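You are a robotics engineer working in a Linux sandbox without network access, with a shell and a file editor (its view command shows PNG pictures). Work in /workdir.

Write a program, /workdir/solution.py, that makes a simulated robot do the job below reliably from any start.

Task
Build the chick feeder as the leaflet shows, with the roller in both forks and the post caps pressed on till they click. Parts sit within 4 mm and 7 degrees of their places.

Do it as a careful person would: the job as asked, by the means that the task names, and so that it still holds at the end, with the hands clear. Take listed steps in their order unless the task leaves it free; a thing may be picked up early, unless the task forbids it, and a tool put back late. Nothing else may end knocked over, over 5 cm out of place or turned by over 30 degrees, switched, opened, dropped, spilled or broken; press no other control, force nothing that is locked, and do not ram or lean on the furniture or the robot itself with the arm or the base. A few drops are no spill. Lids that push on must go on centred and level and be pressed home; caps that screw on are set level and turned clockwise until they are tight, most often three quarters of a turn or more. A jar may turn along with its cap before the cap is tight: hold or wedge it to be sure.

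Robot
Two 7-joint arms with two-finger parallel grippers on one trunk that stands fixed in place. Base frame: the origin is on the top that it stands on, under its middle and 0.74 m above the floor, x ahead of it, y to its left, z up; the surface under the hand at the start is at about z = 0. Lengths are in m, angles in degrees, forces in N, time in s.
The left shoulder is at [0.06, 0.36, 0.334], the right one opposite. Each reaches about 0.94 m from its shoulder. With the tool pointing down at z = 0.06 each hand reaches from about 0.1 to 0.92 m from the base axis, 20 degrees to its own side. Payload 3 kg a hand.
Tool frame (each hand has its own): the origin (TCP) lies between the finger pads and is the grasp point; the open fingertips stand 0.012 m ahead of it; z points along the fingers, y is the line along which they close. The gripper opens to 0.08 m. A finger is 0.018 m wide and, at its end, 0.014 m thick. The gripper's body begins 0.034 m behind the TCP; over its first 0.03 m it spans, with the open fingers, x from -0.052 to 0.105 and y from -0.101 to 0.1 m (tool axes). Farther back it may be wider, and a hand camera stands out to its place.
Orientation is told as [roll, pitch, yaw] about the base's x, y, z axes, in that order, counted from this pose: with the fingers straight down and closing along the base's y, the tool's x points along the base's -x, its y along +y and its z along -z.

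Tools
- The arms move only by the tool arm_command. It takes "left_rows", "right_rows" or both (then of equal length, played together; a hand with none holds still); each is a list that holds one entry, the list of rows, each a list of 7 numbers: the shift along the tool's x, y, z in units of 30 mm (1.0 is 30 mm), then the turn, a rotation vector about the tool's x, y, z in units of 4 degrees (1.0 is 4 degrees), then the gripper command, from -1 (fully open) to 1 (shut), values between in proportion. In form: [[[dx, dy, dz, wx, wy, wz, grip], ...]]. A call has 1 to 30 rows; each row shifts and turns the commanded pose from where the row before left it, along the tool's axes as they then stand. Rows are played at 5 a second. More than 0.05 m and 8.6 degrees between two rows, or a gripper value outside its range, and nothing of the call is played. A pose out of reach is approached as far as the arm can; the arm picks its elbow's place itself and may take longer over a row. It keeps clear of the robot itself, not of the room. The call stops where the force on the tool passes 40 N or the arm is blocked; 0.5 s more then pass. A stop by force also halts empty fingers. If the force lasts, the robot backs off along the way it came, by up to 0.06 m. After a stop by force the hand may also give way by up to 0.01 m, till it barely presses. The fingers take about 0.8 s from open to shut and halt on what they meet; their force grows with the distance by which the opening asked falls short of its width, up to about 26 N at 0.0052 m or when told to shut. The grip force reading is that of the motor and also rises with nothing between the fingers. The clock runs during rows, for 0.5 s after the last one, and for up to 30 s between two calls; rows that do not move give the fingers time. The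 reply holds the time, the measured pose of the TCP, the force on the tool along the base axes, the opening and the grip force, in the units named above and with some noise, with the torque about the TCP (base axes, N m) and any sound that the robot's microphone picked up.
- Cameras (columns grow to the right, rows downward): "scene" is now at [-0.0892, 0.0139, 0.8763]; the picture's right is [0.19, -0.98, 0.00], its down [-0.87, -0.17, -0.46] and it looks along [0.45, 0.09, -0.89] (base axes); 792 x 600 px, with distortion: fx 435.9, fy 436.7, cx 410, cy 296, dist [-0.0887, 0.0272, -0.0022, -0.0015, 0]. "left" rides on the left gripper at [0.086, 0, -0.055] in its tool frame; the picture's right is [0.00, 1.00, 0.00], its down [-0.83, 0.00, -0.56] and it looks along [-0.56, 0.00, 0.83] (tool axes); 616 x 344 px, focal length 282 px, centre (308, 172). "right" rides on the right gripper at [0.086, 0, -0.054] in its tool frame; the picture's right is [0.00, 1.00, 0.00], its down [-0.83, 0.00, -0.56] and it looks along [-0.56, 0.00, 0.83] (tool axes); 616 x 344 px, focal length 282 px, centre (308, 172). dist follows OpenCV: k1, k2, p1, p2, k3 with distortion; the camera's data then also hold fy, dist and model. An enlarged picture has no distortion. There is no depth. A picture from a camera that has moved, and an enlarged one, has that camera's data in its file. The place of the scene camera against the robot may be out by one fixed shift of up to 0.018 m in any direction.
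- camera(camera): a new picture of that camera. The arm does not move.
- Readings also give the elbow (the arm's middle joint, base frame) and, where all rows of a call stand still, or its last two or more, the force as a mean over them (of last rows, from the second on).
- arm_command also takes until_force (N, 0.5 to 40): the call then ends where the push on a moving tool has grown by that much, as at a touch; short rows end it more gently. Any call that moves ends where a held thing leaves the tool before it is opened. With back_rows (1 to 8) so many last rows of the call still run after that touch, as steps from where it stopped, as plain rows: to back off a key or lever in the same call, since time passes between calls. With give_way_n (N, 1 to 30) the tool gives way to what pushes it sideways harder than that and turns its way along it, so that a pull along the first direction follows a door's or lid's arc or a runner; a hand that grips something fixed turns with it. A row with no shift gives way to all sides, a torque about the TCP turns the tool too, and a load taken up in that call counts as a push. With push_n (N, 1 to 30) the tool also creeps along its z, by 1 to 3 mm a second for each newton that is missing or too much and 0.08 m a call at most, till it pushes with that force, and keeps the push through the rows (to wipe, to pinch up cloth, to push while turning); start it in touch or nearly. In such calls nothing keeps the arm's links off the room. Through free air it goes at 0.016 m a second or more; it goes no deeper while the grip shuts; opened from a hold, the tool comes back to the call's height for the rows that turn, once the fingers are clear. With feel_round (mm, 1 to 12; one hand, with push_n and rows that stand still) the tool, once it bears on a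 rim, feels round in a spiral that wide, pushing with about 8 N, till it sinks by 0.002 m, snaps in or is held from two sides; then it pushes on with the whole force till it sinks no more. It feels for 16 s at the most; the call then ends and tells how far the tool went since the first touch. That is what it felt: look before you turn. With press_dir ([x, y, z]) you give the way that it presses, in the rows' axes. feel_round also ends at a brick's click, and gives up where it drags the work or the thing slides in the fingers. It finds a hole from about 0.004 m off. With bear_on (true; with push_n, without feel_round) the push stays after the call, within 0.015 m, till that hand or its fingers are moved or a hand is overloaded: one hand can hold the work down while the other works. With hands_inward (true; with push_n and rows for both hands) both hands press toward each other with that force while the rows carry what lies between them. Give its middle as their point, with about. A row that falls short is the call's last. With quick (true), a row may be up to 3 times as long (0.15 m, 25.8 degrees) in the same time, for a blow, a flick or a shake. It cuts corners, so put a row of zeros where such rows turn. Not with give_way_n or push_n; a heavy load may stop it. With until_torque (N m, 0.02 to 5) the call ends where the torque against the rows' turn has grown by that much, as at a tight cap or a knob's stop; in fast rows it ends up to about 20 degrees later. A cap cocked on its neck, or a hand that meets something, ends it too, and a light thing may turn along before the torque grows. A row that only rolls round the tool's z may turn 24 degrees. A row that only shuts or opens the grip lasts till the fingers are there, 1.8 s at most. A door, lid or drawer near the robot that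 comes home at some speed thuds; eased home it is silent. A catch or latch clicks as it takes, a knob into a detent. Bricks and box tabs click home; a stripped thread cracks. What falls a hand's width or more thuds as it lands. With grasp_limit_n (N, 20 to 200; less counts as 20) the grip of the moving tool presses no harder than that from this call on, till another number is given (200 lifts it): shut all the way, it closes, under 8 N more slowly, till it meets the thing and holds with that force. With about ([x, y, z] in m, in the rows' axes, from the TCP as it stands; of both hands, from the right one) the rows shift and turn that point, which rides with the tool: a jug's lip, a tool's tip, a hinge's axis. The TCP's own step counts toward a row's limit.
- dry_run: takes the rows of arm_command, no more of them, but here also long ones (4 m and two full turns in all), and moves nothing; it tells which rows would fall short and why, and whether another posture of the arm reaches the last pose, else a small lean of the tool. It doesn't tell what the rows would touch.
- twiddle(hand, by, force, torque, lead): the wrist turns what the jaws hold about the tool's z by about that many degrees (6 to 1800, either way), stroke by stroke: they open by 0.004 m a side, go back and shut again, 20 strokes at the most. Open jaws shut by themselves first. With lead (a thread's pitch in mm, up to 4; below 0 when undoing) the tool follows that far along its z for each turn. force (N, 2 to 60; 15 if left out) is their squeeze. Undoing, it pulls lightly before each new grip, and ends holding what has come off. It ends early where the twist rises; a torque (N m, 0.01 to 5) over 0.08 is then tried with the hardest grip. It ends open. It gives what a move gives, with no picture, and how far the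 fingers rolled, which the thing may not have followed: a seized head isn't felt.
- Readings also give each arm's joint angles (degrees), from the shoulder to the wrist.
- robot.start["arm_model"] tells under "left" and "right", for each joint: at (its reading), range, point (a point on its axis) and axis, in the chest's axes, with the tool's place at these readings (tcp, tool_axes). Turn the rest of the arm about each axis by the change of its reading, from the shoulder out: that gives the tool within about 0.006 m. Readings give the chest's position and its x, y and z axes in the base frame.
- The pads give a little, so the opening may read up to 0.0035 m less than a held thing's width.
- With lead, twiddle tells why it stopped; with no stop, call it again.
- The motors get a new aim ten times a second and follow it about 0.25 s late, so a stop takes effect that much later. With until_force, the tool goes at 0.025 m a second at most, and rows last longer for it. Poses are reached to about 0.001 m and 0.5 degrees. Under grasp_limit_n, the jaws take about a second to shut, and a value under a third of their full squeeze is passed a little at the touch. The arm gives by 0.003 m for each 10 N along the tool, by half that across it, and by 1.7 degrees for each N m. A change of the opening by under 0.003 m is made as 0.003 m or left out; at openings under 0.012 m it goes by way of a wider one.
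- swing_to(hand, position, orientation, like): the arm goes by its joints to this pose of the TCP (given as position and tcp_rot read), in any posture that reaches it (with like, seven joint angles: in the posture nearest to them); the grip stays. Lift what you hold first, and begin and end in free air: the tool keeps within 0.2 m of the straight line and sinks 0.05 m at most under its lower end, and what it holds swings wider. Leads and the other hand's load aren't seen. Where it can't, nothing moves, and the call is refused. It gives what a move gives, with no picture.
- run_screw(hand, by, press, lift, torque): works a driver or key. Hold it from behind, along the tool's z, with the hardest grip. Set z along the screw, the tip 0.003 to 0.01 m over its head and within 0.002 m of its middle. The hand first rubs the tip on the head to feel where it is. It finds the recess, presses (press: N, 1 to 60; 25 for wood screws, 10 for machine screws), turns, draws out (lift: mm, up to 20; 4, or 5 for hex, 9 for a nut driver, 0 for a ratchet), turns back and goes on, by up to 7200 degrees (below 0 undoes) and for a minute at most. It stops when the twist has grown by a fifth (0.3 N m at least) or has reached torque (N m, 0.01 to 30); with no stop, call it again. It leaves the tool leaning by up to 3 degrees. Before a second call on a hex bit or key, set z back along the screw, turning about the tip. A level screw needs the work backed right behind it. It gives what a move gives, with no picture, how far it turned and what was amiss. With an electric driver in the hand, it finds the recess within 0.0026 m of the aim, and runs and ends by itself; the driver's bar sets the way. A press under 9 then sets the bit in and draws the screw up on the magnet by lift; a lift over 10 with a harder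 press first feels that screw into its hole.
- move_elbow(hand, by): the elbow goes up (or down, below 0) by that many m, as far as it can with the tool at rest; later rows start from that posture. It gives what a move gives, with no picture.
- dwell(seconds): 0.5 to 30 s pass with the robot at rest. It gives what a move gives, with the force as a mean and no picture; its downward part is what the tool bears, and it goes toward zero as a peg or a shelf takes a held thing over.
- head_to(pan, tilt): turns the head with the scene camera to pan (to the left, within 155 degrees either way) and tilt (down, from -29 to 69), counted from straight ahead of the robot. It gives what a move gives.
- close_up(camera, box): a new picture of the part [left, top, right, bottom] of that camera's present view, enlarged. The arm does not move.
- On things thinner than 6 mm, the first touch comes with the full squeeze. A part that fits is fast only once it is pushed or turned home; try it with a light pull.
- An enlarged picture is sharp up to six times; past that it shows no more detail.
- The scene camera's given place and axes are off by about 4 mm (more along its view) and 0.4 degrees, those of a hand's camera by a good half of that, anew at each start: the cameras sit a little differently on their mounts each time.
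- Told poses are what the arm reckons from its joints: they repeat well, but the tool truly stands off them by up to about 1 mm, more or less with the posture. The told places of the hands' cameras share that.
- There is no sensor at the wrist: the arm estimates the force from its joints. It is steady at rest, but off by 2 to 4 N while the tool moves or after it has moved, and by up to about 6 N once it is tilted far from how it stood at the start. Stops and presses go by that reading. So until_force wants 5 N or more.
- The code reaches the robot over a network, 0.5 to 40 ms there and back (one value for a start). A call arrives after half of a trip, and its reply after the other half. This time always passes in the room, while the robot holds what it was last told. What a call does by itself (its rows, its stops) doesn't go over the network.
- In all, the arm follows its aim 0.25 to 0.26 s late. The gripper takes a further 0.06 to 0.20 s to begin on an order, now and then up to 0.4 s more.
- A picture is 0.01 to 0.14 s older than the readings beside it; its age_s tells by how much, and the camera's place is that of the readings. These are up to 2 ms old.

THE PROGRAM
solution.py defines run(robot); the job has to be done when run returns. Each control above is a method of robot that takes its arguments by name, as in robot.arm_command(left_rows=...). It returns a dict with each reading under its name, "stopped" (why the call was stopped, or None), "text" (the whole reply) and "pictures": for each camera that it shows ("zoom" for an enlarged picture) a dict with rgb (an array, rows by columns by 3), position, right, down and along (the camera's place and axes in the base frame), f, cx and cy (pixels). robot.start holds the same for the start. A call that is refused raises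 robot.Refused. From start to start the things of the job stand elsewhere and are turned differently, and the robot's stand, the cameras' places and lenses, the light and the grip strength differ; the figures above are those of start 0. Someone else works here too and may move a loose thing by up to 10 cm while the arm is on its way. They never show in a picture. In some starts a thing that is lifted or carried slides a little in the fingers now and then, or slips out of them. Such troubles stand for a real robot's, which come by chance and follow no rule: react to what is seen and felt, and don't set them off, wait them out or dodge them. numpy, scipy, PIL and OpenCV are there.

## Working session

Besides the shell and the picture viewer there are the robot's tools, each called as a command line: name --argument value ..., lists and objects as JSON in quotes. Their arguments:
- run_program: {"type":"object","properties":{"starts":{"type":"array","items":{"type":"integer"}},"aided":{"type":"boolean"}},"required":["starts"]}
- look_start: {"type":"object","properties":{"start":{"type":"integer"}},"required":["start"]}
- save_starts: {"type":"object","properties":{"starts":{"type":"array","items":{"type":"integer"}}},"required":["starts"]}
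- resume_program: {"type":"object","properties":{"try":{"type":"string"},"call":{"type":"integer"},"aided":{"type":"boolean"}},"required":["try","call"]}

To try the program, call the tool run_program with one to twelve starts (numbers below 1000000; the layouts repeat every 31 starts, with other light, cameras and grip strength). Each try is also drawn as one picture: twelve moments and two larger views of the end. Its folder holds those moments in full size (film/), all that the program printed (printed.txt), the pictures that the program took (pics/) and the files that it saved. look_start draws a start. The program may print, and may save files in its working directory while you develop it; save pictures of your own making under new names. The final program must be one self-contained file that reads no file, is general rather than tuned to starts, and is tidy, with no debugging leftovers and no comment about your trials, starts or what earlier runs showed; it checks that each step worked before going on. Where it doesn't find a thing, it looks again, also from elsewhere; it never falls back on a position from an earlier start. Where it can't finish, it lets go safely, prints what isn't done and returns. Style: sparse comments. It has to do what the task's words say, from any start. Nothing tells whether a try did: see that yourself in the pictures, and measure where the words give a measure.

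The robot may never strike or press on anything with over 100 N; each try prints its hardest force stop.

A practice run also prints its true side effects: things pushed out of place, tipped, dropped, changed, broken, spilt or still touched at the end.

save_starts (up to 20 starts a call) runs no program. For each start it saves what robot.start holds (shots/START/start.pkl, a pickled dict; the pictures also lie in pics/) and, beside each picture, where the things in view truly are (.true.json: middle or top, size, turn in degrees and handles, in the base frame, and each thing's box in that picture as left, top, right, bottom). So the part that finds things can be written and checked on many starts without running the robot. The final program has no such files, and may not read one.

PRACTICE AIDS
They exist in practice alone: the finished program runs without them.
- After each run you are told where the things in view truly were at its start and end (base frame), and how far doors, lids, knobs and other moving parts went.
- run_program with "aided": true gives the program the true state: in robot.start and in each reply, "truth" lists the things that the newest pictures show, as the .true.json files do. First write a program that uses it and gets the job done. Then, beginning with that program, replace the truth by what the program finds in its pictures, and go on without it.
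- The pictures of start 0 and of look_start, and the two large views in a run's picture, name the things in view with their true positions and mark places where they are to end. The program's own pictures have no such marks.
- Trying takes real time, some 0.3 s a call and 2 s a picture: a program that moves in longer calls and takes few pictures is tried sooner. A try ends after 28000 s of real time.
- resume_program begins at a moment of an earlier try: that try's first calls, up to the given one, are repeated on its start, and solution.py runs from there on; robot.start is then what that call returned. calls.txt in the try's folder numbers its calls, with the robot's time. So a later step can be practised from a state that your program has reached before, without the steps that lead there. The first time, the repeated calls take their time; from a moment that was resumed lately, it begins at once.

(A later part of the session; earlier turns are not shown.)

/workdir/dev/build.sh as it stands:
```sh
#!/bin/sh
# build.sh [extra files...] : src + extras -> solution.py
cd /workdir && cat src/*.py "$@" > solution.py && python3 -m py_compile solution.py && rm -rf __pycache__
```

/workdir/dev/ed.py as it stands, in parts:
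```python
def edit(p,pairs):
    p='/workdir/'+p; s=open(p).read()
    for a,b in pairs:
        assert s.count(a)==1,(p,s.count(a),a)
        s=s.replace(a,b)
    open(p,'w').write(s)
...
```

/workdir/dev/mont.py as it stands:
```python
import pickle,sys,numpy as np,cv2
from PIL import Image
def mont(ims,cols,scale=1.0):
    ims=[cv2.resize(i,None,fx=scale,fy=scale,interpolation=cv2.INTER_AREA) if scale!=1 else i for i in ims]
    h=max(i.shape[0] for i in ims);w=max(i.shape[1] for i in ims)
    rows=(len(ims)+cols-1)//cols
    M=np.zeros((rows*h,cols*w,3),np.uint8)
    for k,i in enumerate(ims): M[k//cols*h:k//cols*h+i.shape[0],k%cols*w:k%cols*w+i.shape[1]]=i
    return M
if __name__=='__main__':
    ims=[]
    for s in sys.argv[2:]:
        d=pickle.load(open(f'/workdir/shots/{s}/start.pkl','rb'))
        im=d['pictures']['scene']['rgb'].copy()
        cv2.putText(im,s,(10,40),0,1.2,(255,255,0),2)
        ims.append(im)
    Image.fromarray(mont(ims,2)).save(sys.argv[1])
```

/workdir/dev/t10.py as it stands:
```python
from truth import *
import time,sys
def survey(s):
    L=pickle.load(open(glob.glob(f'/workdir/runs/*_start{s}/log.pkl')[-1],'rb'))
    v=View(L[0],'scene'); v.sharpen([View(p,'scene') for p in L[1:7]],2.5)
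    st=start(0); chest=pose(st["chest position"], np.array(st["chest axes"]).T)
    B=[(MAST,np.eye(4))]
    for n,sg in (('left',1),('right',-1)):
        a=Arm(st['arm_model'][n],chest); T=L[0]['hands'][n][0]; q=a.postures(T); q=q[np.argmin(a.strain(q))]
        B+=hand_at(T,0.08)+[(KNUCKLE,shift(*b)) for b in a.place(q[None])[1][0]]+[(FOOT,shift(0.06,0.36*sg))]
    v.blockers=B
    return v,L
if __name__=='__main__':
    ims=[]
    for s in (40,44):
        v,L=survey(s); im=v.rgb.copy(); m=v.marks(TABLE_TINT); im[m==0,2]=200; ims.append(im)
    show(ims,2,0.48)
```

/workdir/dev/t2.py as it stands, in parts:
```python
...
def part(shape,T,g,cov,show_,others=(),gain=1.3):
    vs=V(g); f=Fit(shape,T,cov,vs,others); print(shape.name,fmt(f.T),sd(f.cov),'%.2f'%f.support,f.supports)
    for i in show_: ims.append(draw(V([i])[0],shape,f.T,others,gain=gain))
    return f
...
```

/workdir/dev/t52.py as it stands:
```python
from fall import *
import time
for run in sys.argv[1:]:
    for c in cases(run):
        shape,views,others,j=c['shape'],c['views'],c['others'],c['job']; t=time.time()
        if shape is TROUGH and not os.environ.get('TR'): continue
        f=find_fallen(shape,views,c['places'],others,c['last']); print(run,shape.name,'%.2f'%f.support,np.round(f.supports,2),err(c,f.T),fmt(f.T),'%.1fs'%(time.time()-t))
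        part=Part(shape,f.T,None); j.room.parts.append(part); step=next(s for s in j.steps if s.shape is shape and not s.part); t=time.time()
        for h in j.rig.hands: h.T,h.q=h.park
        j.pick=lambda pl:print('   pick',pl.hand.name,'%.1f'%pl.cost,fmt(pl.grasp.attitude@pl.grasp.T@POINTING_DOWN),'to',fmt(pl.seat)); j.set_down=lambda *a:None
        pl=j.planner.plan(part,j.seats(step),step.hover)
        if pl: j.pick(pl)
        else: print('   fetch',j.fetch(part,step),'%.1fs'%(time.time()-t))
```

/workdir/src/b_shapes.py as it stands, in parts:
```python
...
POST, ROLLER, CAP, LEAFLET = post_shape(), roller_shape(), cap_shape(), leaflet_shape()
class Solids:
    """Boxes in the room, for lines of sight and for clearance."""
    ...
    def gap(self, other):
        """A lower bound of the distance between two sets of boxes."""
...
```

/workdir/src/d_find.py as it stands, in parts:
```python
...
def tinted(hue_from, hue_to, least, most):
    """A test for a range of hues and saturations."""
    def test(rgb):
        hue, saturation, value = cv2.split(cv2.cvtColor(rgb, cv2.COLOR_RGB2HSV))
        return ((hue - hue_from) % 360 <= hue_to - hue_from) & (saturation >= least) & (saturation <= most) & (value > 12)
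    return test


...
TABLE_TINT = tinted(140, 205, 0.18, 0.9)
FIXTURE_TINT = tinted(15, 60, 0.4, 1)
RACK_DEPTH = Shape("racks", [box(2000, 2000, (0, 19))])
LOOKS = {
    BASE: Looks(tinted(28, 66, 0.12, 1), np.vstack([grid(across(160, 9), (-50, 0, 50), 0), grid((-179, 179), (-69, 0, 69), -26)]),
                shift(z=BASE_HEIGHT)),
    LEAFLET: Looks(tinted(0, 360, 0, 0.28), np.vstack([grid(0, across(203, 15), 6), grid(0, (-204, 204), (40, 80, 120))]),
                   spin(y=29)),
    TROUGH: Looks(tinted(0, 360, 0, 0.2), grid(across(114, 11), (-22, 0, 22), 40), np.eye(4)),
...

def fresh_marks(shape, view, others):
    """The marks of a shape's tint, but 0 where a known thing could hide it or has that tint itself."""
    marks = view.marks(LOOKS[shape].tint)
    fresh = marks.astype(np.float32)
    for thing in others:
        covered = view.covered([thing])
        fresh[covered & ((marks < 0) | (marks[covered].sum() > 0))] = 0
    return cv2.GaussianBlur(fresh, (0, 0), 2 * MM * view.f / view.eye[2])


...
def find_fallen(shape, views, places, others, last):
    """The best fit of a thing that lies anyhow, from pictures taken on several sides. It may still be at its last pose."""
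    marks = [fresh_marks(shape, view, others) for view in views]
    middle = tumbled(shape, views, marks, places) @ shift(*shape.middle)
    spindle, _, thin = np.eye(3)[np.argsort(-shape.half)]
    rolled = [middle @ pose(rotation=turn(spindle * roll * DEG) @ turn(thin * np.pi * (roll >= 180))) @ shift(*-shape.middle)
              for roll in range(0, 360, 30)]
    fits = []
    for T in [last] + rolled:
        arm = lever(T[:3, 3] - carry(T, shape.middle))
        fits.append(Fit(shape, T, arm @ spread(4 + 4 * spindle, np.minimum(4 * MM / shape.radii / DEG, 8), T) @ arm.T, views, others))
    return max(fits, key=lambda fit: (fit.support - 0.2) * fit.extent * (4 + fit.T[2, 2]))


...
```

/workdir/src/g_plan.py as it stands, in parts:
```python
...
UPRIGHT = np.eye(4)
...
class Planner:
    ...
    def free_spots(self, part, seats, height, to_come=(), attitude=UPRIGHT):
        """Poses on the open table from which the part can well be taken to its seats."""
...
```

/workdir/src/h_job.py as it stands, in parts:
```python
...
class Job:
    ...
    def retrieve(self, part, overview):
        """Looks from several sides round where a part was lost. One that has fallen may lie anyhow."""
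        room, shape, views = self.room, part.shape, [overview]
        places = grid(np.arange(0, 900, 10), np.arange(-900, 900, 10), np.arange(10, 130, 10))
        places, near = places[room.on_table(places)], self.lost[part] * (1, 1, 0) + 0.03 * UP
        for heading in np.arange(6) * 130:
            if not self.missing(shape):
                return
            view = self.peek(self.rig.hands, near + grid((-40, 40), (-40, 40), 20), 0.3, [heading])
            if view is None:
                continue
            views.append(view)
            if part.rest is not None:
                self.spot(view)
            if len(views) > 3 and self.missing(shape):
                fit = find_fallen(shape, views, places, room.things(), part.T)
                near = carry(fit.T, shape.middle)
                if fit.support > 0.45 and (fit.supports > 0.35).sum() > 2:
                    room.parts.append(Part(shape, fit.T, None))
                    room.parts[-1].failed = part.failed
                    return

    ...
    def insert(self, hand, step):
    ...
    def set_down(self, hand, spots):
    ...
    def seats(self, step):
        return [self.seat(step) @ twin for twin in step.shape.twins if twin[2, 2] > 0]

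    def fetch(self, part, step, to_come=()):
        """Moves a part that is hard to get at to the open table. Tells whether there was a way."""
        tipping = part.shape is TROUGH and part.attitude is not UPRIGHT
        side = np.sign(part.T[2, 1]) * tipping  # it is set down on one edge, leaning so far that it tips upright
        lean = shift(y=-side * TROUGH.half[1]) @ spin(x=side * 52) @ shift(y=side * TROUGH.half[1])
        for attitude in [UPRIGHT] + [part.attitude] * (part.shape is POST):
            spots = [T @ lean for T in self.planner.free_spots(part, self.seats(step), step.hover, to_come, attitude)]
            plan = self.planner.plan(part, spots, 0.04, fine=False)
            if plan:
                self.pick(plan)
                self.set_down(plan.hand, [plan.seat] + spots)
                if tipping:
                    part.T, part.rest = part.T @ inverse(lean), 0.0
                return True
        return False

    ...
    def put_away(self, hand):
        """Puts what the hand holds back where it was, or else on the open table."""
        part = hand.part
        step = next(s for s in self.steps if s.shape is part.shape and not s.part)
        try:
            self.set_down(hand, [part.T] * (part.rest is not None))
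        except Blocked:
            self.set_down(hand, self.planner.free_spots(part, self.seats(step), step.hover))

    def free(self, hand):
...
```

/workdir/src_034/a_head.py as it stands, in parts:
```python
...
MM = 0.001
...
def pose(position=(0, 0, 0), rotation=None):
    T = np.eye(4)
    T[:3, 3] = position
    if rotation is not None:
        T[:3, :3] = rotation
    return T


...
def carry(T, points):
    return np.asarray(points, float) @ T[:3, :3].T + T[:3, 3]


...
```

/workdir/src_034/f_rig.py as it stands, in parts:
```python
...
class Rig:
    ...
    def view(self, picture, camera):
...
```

```bash
cd /workdir/dev && cat t11.py; cat load.py | head -40; cat lg.py
```

```text
from t10 import *
def report(sh,fits,P):
    out=[]
    tr=[T for s,T in P if s is sh]
    for f in fits:
        if not tr: out.append('?%.2f'%f.support); continue
        d=[(apart(f.T@w,T),) for T in tr for w in sh.twins]; e=min(d,key=lambda a:a[0][0]*1000+a[0][1]/3)[0]
        out.append('%.2f,%.2f/%.0fmm/%.0f'%(f.support,f.tinge,e[0]*1000,e[1]))
    return '%s(%d) '%(sh.name,len(tr))+' '.join(out)
for s in map(int,sys.argv[1:]):
    v,L=survey(s); t=time.time()
    P=placed(L[0]['truth'])
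    lo,hi=table_top(v)
    on=lambda p:((p[:,:2]>lo)&(p[:,:2]<hi)).all(1)
    b=find(BASE,v,on); print(s,lo,hi,report(BASE,b,P),end=' ')
    B=[T for sh,T in P if sh is BASE][0]; b=min((b[0].T@w for w in BASE.twins),key=lambda T:apart(T,B)[1])
    v.T=B@inverse(b)@v.T; v.balance=colour_balance(v,B); others=[(BASE,B)]
    lf=find(LEAFLET,v,on,others); x=([x for x in things(s%31) if x['name']=='leaflet']+[dict(centre=0,yaw=0)])[0]
    print(v.balance,[('%.2f'%f.support,(f.T@spin(y=-29)@shift(0.0945))[:2,3]) for f in lf],x['centre'])
    v.blockers+=[(LEAFLET,lf[0].T)]
    o=[report(sh,find(sh,v,on,others,n+1),P) for sh,n in ((TROUGH,1),(DIVIDER,2),(POST,2),(ROLLER,1),(CAP,2),(HOOP,5))]
    print('  ',' | '.join(o[:3]),'\n  ',' | '.join(o[3:]),'%.1fs'%(time.time()-t))
import glob,os,pickle,numpy as np,cv2
from PIL import Image
_src=sorted(glob.glob('/workdir/src/*.py'))
for _f in _src: exec(compile(open(_f).read(),_f,'exec'),globals())
from mont import mont
np.set_printoptions(precision=3,suppress=True,linewidth=170)
def draw(view,shape,T,others=(),im=None,col=(255,0,255),gain=1.0):
    im=np.clip(view.rgb*float(gain),0,255).astype(np.uint8) if im is None else im
    e=Edges(shape,T,[view],spread(0.1,0.01),others)
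    if len(e.points):
        px,_=view.project(e.points)
        for p in px: cv2.circle(im,(int(round(p[0]*16)),int(round(p[1]*16))),12,col,-1,cv2.LINE_AA,4)
    return im
def show(ims,cols=2,sc=1.0,name='/workdir/dev/m.png'):
    M=mont(ims,cols)
    if sc!=1: M=cv2.resize(M,None,fx=sc,fy=sc,interpolation=cv2.INTER_CUBIC if sc>1 else cv2.INTER_AREA)
    Image.fromarray(M).save(name)
def fmt(T):
    return '%s %s'%(np.round(T[:3,3]*1000,2),np.round(Rotation.from_matrix(T[:3,:3]).as_euler('xyz',degrees=True),2))
def sd(C): return np.round(np.sqrt(np.diag(C))/np.r_[[MM]*3,[DEG]*3],2)
from truth import *
import sys
SH={s.name:s for s in (BASE,TROUGH,DIVIDER,HOOP,POST,ROLLER,CAP)}
_arms=None
def logof(run):
    d=sorted(glob.glob(f'/workdir/runs/{run}/log.pkl'))[-1]; return pickle.load(open(d,'rb'))
def viewof(e):
    global _arms
    if _arms is None:
        st=start(0); chest=pose(st["chest position"], np.array(st["chest axes"]).T); _arms={n:Arm(st['arm_model'][n],chest) for n in HANDS}
    p=dict(e,rgb=cv2.imdecode(e['jpg'],1)); cam=e['cam']; B=[(MAST,np.eye(4))]+[(FOOT,shift(0.06,y)) for y in(-.36,.36)]
    for n,(T,w,q,_,_) in e['hands'].items():
        B+=hand_at(T,w,boom=cam!=n)
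        if cam!=n: B+=[(KNUCKLE,shift(*b)) for b in _arms[n].place(q[None])[1][0]]
    return View(p,cam,e['mend'][cam],B,e['balance'].get(cam,1.0))
def things_of(e):
    P=[(SH[n],T) for n,T,b,h in e['parts'] or [] if not h]+([(BASE,e['base'])] if e['base'] is not None else [])
    H=[(SH[n],T@hold) for T,w,q,n,hold in e['hands'].values() if n]
    return P,H
if __name__=='__main__':
    L=logof(sys.argv[1]); ims=[]; over=sys.argv[2][-1]=='o'
    for k in sys.argv[4:]:
        e=L[int(k)]; v=viewof(e); im=v.rgb.copy(); P,H=things_of(e)
        if over:
            for sh,T in P+H: im=draw(v,sh,T,[x for x in P+H if x[1] is not T],im,(255,255,0) if any(T is t for _,t in H) else (255,0,255))
        if im.shape[0]>400: im=cv2.resize(im,None,fx=400/im.shape[0],fy=400/im.shape[0],interpolation=cv2.INTER_AREA)
        cv2.putText(im,k+' '+e['tag'],(5,20),0,0.6,(255,255,0),1); ims.append(im)
    show(ims,int(sys.argv[2].rstrip('o')),float(sys.argv[3]))
```

```bash
cd /workdir/dev && cat > /tmp/e1.py <<'EOF'
import sys; sys.path.insert(0,'/workdir/dev')
from ed import *
edit('/workdir/src/d_find.py',[
('''def fresh_marks(shape, view, others):
    """The marks of a shape's tint, but 0 where a known thing could hide it or has that tint itself."""
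    marks = view.marks(LOOKS[shape].tint)
''','''def fresh_marks(shape, view, others):
    """The marks of a shape's tint, but 0 where a known thing could hide it or has that tint itself."""
    marks = view.marks(LOOKS[shape].tint)
    if shape is POST:
        marks = np.maximum(marks, view.marks(LYING_POST_TINT))
'''),
('''FIXTURE_TINT = tinted(15, 60, 0.4, 1)
''','''FIXTURE_TINT = tinted(15, 60, 0.4, 1)
LYING_POST_TINT = tinted(15, 31, 0.4, 1)  # its upper side mirrors the light
'''),
('''    return max(fits, key=lambda fit: (fit.support - 0.2) * fit.extent * (4 + fit.T[2, 2]))
''','''    alike = Solids([thing for thing in others if thing[0] is shape])
    fits = [fit for fit in fits if Solids([(shape, fit.T)]).gap(alike) > -6 * MM]
    return max(fits, key=lambda fit: (fit.support - 0.2) * fit.extent * (4 + fit.T[2, 2]), default=None)
'''),
('''    """The best fit of a thing that lies anyhow, from pictures taken on several sides. It may still be at its last pose."""''',
 '''    """The best fit of a thing that lies anyhow, from pictures taken on several sides, or None."""'''),
])
edit('/workdir/src/h_job.py',[
('''                near = carry(fit.T, shape.middle)
                if fit.support > 0.45 and''','''                if fit is None or fit.support < 0.3:
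                    continue
                near = carry(fit.T, shape.middle)
                if fit.support > 0.45 and'''),
])
EOF
python /tmp/e1.py; grep -n "find_fallen" -A8 dbg.py | head -30; timeout 550 python t52.py 037_start14 037_start12 037_start10 037_start11 037_start13 037_start9
```

```text
81:_ff=find_fallen
82:def find_fallen(shape,views,places,others,last):
83-    t=time.process_time(); f=_ff(shape,views,places,others,last); say('  fallen',shape.name,'pic',len(LOG)-1,'views',len(views),'%.2f'%f.support,f3(f.supports,1,2),fT(f.T),true_of(shape,f.T),'cpu %.1f'%(time.process_time()-t)); return f
84-wrap(Job,'retrieve',lambda j,p,v:(tag('retrieve '+p.shape.name),j.missing(p.shape) and say('  RETRIEVE',p.shape.name,'pic',len(LOG),fT(p.T),p.rest)))
85-_init=Trouble.__init__
86-def _ti(self,*a): _init(self,*a); say('  !!',type(self).__name__,*a)
87-Trouble.__init__=_ti
88-_Jinit=Job.__init__
89-def _ji(self,robot): STATE['job']=self; _Jinit(self,robot)
90-Job.__init__=_ji
037_start14 post 0.48 [0.41 0.43 0.58 0.62] err [ 93.1 -87.9  30.2] tilt 0/100 [375.23 505.31 -16.29] [-0.13 -0.18 88.5 ] 3.5s
   fetch False 4.7s
037_start14 post 0.23 [0.15 0.41 0.11 0.24] err [ 91.7 -43.5 -16.2] tilt 92/100 [391.33 479.22  12.41] [-92.38 -29.17  15.27] 3.8s
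   fetch False 4.6s
037_start14 roller 0.73 [0.73 0.72 0.64 0.83] err [ 0.4 -0.1  0.2] tilt 1/0 [169.45 161.94  14.2 ] [ 1.08 -0.34 -9.34] 4.4s
   pick right 0.8 [0. 0. 3.] [  0.  -0. 180.] to [384.39 189.94 136.11] [ -0.02   0.01 -89.99]
037_start12 post 0.53 [0.55 0.45 0.52 0.58] err [ 0.7 -0.2  0.5] tilt 78/102 [234.48 499.31  13.27] [ 8.91 77.72  1.44] 4.4s
   pick left 15.3 [  0.   -72.     3.92] [  0. -15.  90.] to [310. 600.   0.] [   0.      0.   -178.56]
   fetch True 9.9s
037_start12 post 0.73 [0.7  0.56 0.78 0.83] err [-0.7 -0.4 -0.7] tilt 102/102 [369.73 364.67  42.81] [-157.55   77.52   -5.64] 3.9s
   pick left 20.8 [  -0.   -134.      3.92] [  0. -15. -90.] to [510. 440.   0.] [  0.     0.   174.36]
   fetch True 7.1s
037_start12 roller 0.69 [0.67 0.66 0.75 0.69] err [-0.3  0.7  0.2] tilt 3/1 [358.71 334.67  17.18] [-3.03 -0.01 -0.15] 4.0s
   pick right 3.9 [-30.   0.   3.] [ 0. -0.  0.] to [384.93  89.91 136.13] [-0.02  0.   90.05]
037_start10 post 0.62 [0.59 0.62 0.63 0.64] err [ 0.  -0.8 -0.2] tilt 90/90 [380.12 287.78  17.91] [-90.14  32.69 -82.58] 4.0s
   fetch False 1.8s
037_start10 roller 0.70 [0.62 0.69 0.7  0.83] err [-1.3 -0.8 -0.3] tilt 31/18 [338.66 334.16  16.71] [  31.22   -0.05 -179.72] 4.2s
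   pick right 2.6 [0.   0.   4.92] [ 0. 15.  0.] to [384.26  89.81 136.03] [ 0.02  0.09 90.26]
037_start11 post 0.59 [0.44 0.69 0.75 0.53] err [-1.1  0.4  1. ] tilt 90/90 [577.59  -3.66  13.99] [ 89.96   3.71 -31.35] 3.5s
   fetch False 2.1s
037_start11 roller 0.69 [0.68 0.66 0.71 0.73] err [-0.  -0.4  0.5] tilt 2/0 [339.98 234.65  17.48] [ 1.52 -0.03  0.11] 3.8s
   pick right 2.6 [0.   0.   4.92] [  0.  15. 180.] to [385.04 -10.47 136.58] [ -0.01  -0.01 -89.93]
037_start13 post 0.66 [0.58 0.91 0.67 0.64] err [ 0.1 -0.  -0.7] tilt 90/90 [ 266.81 -238.99   12.36] [  92.51  -89.23 -170.78] 3.1s
   fetch False 3.4s
037_start13 roller 0.67 [0.68 0.75 0.6  0.65] err [-0.2  0.1  1.2] tilt 11/86 [ 282.83 -185.93   14.19] [-10.6    0.07  91.32] 3.7s
   pick right 19.1 [147.     0.     4.89] [ 0. 30.  0.] to [ 230. -200.   13.] [ 0.    0.   91.32]
   fetch True 2.9s
037_start9 post 0.63 [0.5  0.77 0.68 0.58] err [-0.   1.   0.3] tilt 101/101 [334.04 284.22  43.91] [124.31 -70.58 -90.28] 3.5s
   pick right 14.1 [  -0.   -116.      3.92] [  0.  15. -90.] to [150. 200.   0.] [  0.     0.   -30.28]
   fetch True 1.9s
037_start9 post 0.63 [0.51 0.69 0.77 0.57] err [100.9 185.6  45.7] tilt 0/101 [374.83 430.81   3.21] [ -0.02   0.16 -89.64] 3.0s
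   pick right 1.9 [  0.     0.   134.92] [  0. -15. 180.] to [ 383.96 -101.8    13.92] [  0.02   0.06 -90.17]
037_start9 post 0.60 [0.49 0.68 0.74 0.51] err [100.3 185.3  45.6] tilt 0/101 [374.14 430.19   3.08] [ -0.12  -0.06 -88.65] 2.8s
   pick right 1.8 [  0.     0.   134.92] [  0. -15. 180.] to [ 383.96 -101.8    13.92] [  0.02   0.06 -90.17]
037_start9 post 0.67 [0.44 0.76 0.77 0.75] err [ 0.3  0.6 -0.2] tilt 101/101 [334.28 283.97  43.7 ] [124.9  -70.41 -90.73] 3.0s
   pick left 16.3 [ -0.   -94.     4.89] [  0.  30. -90.] to [150. 200.   0.] [  0.     0.   -30.73]
   fetch True 1.7sTraceback (most recent call last):
  File "/tmp/e1.py", line 3, in <module>
    edit('/workdir/src/d_find.py',[
    ~~~~^^^^^^^^^^^^^^^^^^^^^^^^^^^
    ('''def fresh_marks(shape, view, others):
    ^^^^^^^^^^^^^^^^^^^^^^^^^^^^^^^^^^^^^^^^^
    ...<18 lines>...
     '''    """The best fit of a thing that lies anyhow, from pictures taken on several sides, or None."""'''),
     ^^^^^^^^^^^^^^^^^^^^^^^^^^^^^^^^^^^^^^^^^^^^^^^^^^^^^^^^^^^^^^^^^^^^^^^^^^^^^^^^^^^^^^^^^^^^^^^^^^^^^^^^^^
    ])
    ^^
  File "/workdir/dev/ed.py", line 2, in edit
    p='/workdir/'+p; s=open(p).read()
                       ~~~~^^^
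FileNotFoundError: [Errno 2] No such file or directory: '/workdir//workdir/src/d_find.py'
```

```bash
cd /workdir/dev && sed -i "s#'/workdir/src/#'src/#" /tmp/e1.py && python /tmp/e1.py && sed -i "s#f=_ff(shape,views,places,others,last); say(#f=_ff(shape,views,places,others,last); f and say(#" dbg.py && timeout 550 python t52.py 037_start14 037_start12 2>&1 | grep -A1 post
```

```text
037_start14 post 0.75 [0.73 0.81 0.74 0.73] err [ 0.4  0.1 -0.2] tilt 100/100 [351.84 609.66  38.41] [-161.55  -79.46  174.64] 2.5s
   pick left 11.3 [  0.   -72.     3.92] [  0. -15.  90.] to [270. 640.   0.] [ 0.    0.   24.64]
--
037_start14 post 0.68 [0.7  0.77 0.72 0.55] err [ 0.1  0.1 -0.3] tilt 100/100 [351.56 609.93  38.18] [161.38  79.53  -5.32] 2.4s
   pick left 11.0 [  0.   -72.     3.92] [  0. -15.  90.] to [270. 640.   0.] [   0.      0.   -155.32]
--
037_start12 post 0.53 [0.55 0.45 0.52 0.58] err [ 0.7 -0.2  0.5] tilt 78/102 [234.49 499.29  13.28] [ 8.44 77.74  0.96] 2.7s
   pick left 15.3 [  0.   -72.     3.92] [  0. -15.  90.] to [310. 600.   0.] [   0.      0.   -179.04]
--
037_start12 post 0.73 [0.7  0.56 0.78 0.83] err [-0.7 -0.3 -0.7] tilt 102/102 [369.73 364.67  42.82] [-157.52   77.51   -5.61] 2.8s
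   pick left 20.8 [  -0.   -134.      3.92] [  0. -15. -90.] to [510. 440.   0.] [  0.     0.   174.39]
```

```bash
cd /workdir/dev && cat > /tmp/e2.py <<'EOF'
import sys; sys.path.insert(0,'/workdir/dev')
from ed import *
edit('src/h_job.py',[
('''        for attitude in [UPRIGHT] + [part.attitude] * (part.shape is POST):
''','''        for attitude in [part.attitude] * (part.shape is POST) + [UPRIGHT]:
'''),
('''            self.set_down(hand, self.planner.free_spots(part, self.seats(step), step.hover))
''','''            attitude = part.attitude if part.shape is POST else UPRIGHT
            self.set_down(hand, self.planner.free_spots(part, self.seats(step), step.hover, attitude=attitude))
'''),
])
EOF
python /tmp/e2.py; timeout 550 python t52.py 037_start14 037_start12 037_start9 2>&1 | grep -A2 post; cat /tmp/dc.py; cat dbg.py
```

```text
037_start14 post 0.75 [0.73 0.81 0.74 0.73] err [ 0.4  0.1 -0.2] tilt 100/100 [351.84 609.66  38.41] [-161.55  -79.46  174.64] 2.7s
   pick left 11.5 [  0.   -72.     3.92] [-0. 15. 90.] to [223.22 527.82  13.  ] [-95.36 -90.     0.  ]
   fetch True 1.9s
037_start14 post 0.68 [0.7  0.77 0.72 0.55] err [ 0.1  0.1 -0.3] tilt 100/100 [351.56 609.93  38.18] [161.38  79.53  -5.32] 2.8s
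   pick left 11.3 [  0.   -72.     3.92] [-0. 15. 90.] to [289.16 558.09  13.  ] [-144.68   90.      0.  ]
   fetch True 2.2s
--
037_start12 post 0.53 [0.55 0.45 0.52 0.58] err [ 0.7 -0.2  0.5] tilt 78/102 [234.49 499.29  13.28] [ 8.44 77.74  0.96] 2.7s
   pick left 14.5 [ -0.   -94.     3.92] [-0. 15. 90.] to [157.51 598.79  13.  ] [-0.96 90.    0.  ]
   fetch True 3.0s
037_start12 post 0.73 [0.7  0.56 0.78 0.83] err [-0.7 -0.3 -0.7] tilt 102/102 [369.73 364.67  42.82] [-157.52   77.51   -5.61] 2.8s
   pick left 18.9 [ -0.   -94.     3.92] [  0. -15. -90.] to [187.78 501.06  13.  ] [-54.39  90.     0.  ]
   fetch True 2.5s
--
037_start9 post 0.63 [0.53 0.77 0.66 0.58] err [-0.1  1.   0.4] tilt 101/101 [334.03 284.23  43.99] [123.85 -70.37 -89.85] 3.0s
   pick right 12.9 [  -0.   -116.      3.92] [  0.  15. -90.] to [ 87.12 196.09  13.  ] [150.15 -90.     0.  ]
   fetch True 1.1s
037_start9 post 0.63 [0.51 0.69 0.77 0.57] err [100.9 185.6  45.7] tilt 0/101 [374.83 430.81   3.21] [ -0.02   0.16 -89.64] 3.6s
   pick right 1.9 [  0.     0.   134.92] [  0. -15. 180.] to [ 383.96 -101.8    13.92] [  0.02   0.06 -90.17]
037_start9 post 0.60 [0.49 0.68 0.74 0.51] err [100.3 185.3  45.6] tilt 0/101 [374.14 430.19   3.08] [ -0.12  -0.06 -88.65] 3.4s
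   pick right 1.8 [  0.     0.   134.92] [  0. -15. 180.] to [ 383.96 -101.8    13.92] [  0.02   0.06 -90.17]
037_start9 post 0.67 [0.43 0.76 0.77 0.75] err [ 0.3  0.6 -0.2] tilt 101/101 [334.28 283.97  43.69] [124.89 -70.4  -90.71] 3.3s
   pick left 16.3 [ -0.   -94.     4.89] [  0.  30. -90.] to [232.97 457.67  13.  ] [-120.71  -90.      0.  ]
   fetch True 1.2s
DROP_COUNT={"post":1,"roller":1}


import pickle,time,traceback
LOG=[]; TXT=open('log.txt','w'); STATE={}
def say(*a): print(*a,file=TXT,flush=True)
def f3(v,k=1000,n=1): return '['+' '.join('%.*f'%(n,x*k) for x in v)+']'
def fT(T): return f3(T[:3,3])+f3(Rotation.from_matrix(T[:3,:3]).as_euler('xyz',degrees=True),1)
def fd(A,B): d=offset(A,B); return f3(d[:3],1000,2)+f3(d[3:],1/DEG,2)
class Spy:
    def __init__(s,robot): s.r=robot; s.start=robot.start; s.Refused=robot.Refused; s.n=0; s.t=0
    def __getattr__(s,name):
        f=getattr(s.r,name)
        def call(**kw):
            s.n+=1
            try: r=f(**kw)
            except s.r.Refused as e: say('  #%d REFUSED'%s.n,name,kw if name!='arm_command' else '',e); raise
            s.t=r.get('time_s',s.t); job=STATE['job']
            if name in('camera','close_up'):
                p=list(r['pictures'].values())[0]; q=dict(p); q['jpg']=cv2.imencode('.png',q.pop('rgb'),[cv2.IMWRITE_PNG_COMPRESSION,1])[1]
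                hs={h.name:h for h in job.rig.hands}
                if kw['camera'] in hs: q['position']=carry(hs[kw['camera']].T,hs[kw['camera']].lens)
                LOG.append(dict(q,cam=kw['camera'],tag=STATE.get('tag',''),truth=r.get('truth'),call=s.n,mend=dict(job.rig.mounts.mend),balance=dict(job.rig.balance),
                    hands={h.name:(h.T.copy(),h.width,h.q,h.part and h.part.shape.name,h.hold) for h in job.rig.hands},
                    base=job.room and job.room.base,parts=job.room and [(p.shape.name,p.T,p.built,p.held) for p in job.room.parts]))
                STATE['truth']=r.get('truth')
            elif name in('arm_command','swing_to'):
                h=kw.get('hand') or ('left' if 'left_rows' in kw else 'right'); opt={k:v for k,v in kw.items() if not k.endswith('rows') and k not in('hand','position','orientation','like','press_dir')}
                ex=[l for l in r['text'].split('\n') if not l.startswith(('left_','right_','chest','head','time_s','stopped','right joints','left joints','truth'))]
                if name=='swing_to':
                    d=np.abs(np.array(r[h+'_joint angles'])-kw['like']).max()
                    if d>8: ex.append('posture off %.0f: %s vs %s'%(d,r[h+'_joint angles'],np.round(kw['like'])))
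                if r['stopped'] or opt or ex: say('  #%d t=%.0f %s %s'%(s.n,s.t,name[:5],h[0]),opt,f3(r[h+'_position']),'F',r[h+'_wrist_force'],'w',r[h+'_gripper_width'],(r['stopped'] or '')[:100],str(ex)[:260] if ex else '')
            return r
        return call
def wrap(cls,name,before=None,after=None):
    f=getattr(cls,name)
    def g(self,*a,**k):
        if before: before(self,*a,**k)
        r=f(self,*a,**k)
        if after: after(self,r,*a,**k)
        return r
    setattr(cls,name,g)
def tag(t): STATE['tag']=t
def true_of(shape,T):
    names={'trough':'feed trough','hoop':'wire hoop','divider':'trough divider','post':'forked post','roller':'guard roller','cap':'post cap','base':'feeder base'}
    c=carry(T,(0,0,.048) if shape is HOOP else shape.middle); xs=[x for x in STATE.get('truth') or [] if x['name']==names[shape.name]]
    if not xs: return ''
    x=min(xs,key=lambda x:np.linalg.norm(x['centre']-c)); return 'err%s tilt %s'%(f3(c-x['centre']),x['tilt'])
def plan_text(pl):
    g=pl.grasp; return '%s %s cost %.1f tool %s part %s'%(pl.part.shape.name,pl.hand.name,pl.cost,fT(g.T@POINTING_DOWN),fT(pl.part.T))
wrap(Job,'pick',lambda j,pl:(tag('pick '+pl.part.shape.name),say('#%d t=%.0f PICK'%(j.rig.robot.n,j.rig.robot.t),plan_text(pl))),lambda j,r,pl:say('  held',f3([pl.hand.width]),'hold vs nominal',fd(inverse(pl.grasp.shut),pl.hand.hold)))
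wrap(Job,'sight',lambda j,h,p,*a,**k:STATE.update(was=p.T),lambda j,r,h,p,*a,**k:say('  sight pic',len(LOG)-1,'%.2f %.2f'%(r.supports[-1],r.lengthwise),fd(STATE['was'],p.T),true_of(p.shape,p.T)))
FITS=[]
wrap(Fit,'__init__',None,lambda f,r,*a,**k:(FITS.append(f),len(FITS)>20 and FITS.pop(0)))
wrap(Job,'in_fingers',lambda *a:FITS.clear(),lambda j,r,*a:STATE.update(fit=r,fits=list(FITS)))
def after_measure(j,_,h,step,*a,**k):
    fit=STATE['fit']; T=h.T@h.hold; say('  measure pic',len(LOG)-len(fit.supports),'sup',f3(fit.supports,1,2),f3([f.support for f in STATE['fits']],100,0),'dhold',fd(h.T@STATE['was'],T),'vs seat',fd(j.seat(step,T),T),'dbase',f3(offset(STATE['b'],j.room.base)[:3],1000,2),true_of(step.shape,T))
wrap(Job,'measure',lambda j,h,step,*a,**k:(tag('measure '+step.shape.name),STATE.update(was=h.hold,b=j.room.base)),after_measure)
wrap(Job,'lower',None,lambda j,r,h,step,*a,**k:say('  lower ->%.1f (entry %.0f)'%(j.height(h,step)*1000,step.entry*1000),r))
wrap(Job,'build',None,lambda j,r,step:step.part and say('  BUILT',step.shape.name,'%.2f'%FITS[-1].support,fd(j.seat(step,step.part.T),step.part.T),true_of(step.shape,step.part.T)))
wrap(Job,'survey',None,lambda j,r:say('SURVEY t=%.0f base'%j.rig.robot.t,fT(j.room.base),[p.shape.name[0] for p in j.room.parts],{c:fT(m) for c,m in j.rig.mounts.mend.items()},[s[0][0] for s in j.rig.mounts.sightings]))
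ALL={s.name:s for s in (BASE,TROUGH,DIVIDER,HOOP,POST,ROLLER,CAP,LEAFLET,STAND)}; ALL.update({'rack '+k.name:v for k,v in RACKS.items()}); NAME={v:k for k,v in ALL.items()}
def save_state(j):
    r=j.room; st=dict(low=r.low,high=r.high,base=r.base,fixed=[(NAME.get(s,s.boxes),T) for s,T in r.fixed],parts=[dict(vars(p),shape=p.shape.name,failed=[]) for p in r.parts],
        steps=[r.parts.index(s.part) if s.part else None for s in j.steps],mounts=vars(j.rig.mounts),balance=j.rig.balance,n=j.rig.robot.n,t=j.rig.robot.t,lens=[h.lens for h in j.rig.hands],hands=[(h.aim,h.grip) for h in j.rig.hands])
    pickle.dump(st,open('state_%d.pkl'%j.rig.robot.n,'wb'))
def load_state(j,st):
    rig=j.rig; j.room=r=Room(rig.trunk,st['low'],st['high']); j.planner=Planner(rig,r); r.base=st['base']; r.fixed=[(ALL[n] if isinstance(n,str) else Shape('fixture',n),T) for n,T in st['fixed']]
    for d in st['parts']:
        p=Part(ALL[d['shape']],d['T'],None); vars(p).update(d,shape=p.shape); p.rest=p.rest[2,3] if isinstance(p.rest,np.ndarray) else p.rest; r.parts.append(p)
    for s,i in zip(j.steps,st['steps']): s.part=None if i is None else r.parts[i]
    vars(rig.mounts).update(st['mounts']); rig.balance=st['balance']; rig.robot.n=st['n']
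    for h,(a,g) in zip(rig.hands,st['hands']): h.aim,h.grip=a,g
    for h,l in zip(rig.hands,st['lens']): h.lens=l
    rig.head=rig.look('scene')
wrap(Job,'build',lambda j,step:save_state(j))
wrap(Job,'watch',None,lambda j,r,h,step:say('  watch',len(r),'t=%.0f'%j.rig.robot.t))
wrap(Job,'enter',None,lambda j,r,h,step,a:say('  enter',a,r,'%.1f'%((j.height(h,step)-step.entry)*1000)))
wrap(Job,'fetch',lambda j,p,*a:say('FETCH',p.shape.name,fT(p.T)),lambda j,r,p,*a:say('  fetched',r,fT(p.T)))
wrap(Job,'review',lambda j:tag('review'),lambda j,r:say('  REVIEWED t=%.0f pic %d'%(j.rig.robot.t,len(LOG)),[(p.shape.name,f3(p.T[:3,3],n=0)) for p in j.room.parts if not p.built and p.shape is not HOOP],'missing',[s.name for s in GRASPS if j.missing(s)]))
_ff=find_fallen
def find_fallen(shape,views,places,others,last):
    t=time.process_time(); f=_ff(shape,views,places,others,last); f and say('  fallen',shape.name,'pic',len(LOG)-1,'views',len(views),'%.2f'%f.support,f3(f.supports,1,2),fT(f.T),true_of(shape,f.T),'cpu %.1f'%(time.process_time()-t)); return f
wrap(Job,'retrieve',lambda j,p,v:(tag('retrieve '+p.shape.name),j.missing(p.shape) and say('  RETRIEVE',p.shape.name,'pic',len(LOG),fT(p.T),p.rest)))
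_init=Trouble.__init__
def _ti(self,*a): _init(self,*a); say('  !!',type(self).__name__,*a)
Trouble.__init__=_ti
_Jinit=Job.__init__
def _ji(self,robot): STATE['job']=self; _Jinit(self,robot)
Job.__init__=_ji
_run=run
def run(robot):
    spy=Spy(robot); t=time.time()
    if 'RESUMES' in globals():
        spy.start=dict(robot.start,**robot.dwell(seconds=0.5)); spy.start['pictures']={n:dict(position=(0,0,0)) for n in HANDS}
        STATE['resume']=R=min(RESUMES,key=lambda R:abs(R['t']-spy.start['time_s'])/300+sum(np.linalg.norm(a[:3,3]-spy.start[n+'_position']) for n,(a,g) in zip(HANDS,R['hands']))*10); R['n']+=1
    try: _run(spy)
    except Exception: say(traceback.format_exc()); print(traceback.format_exc()[-70:])
    finally:
        pickle.dump(LOG,open('log.pkl','wb')); say('END t=%.0f calls %d real %.0f cpu %.0f'%(spy.t,spy.n,time.time()-t,time.process_time()))
```

```bash
cd /workdir && rm -rf src_037 && cp -r src src_037 && dev/build.sh dev/dbg.py && du -sh runs && df -h /workdir | tail -1
```

```text
14G	runs
/dev/vda        252G   15G   67G  19% /
```

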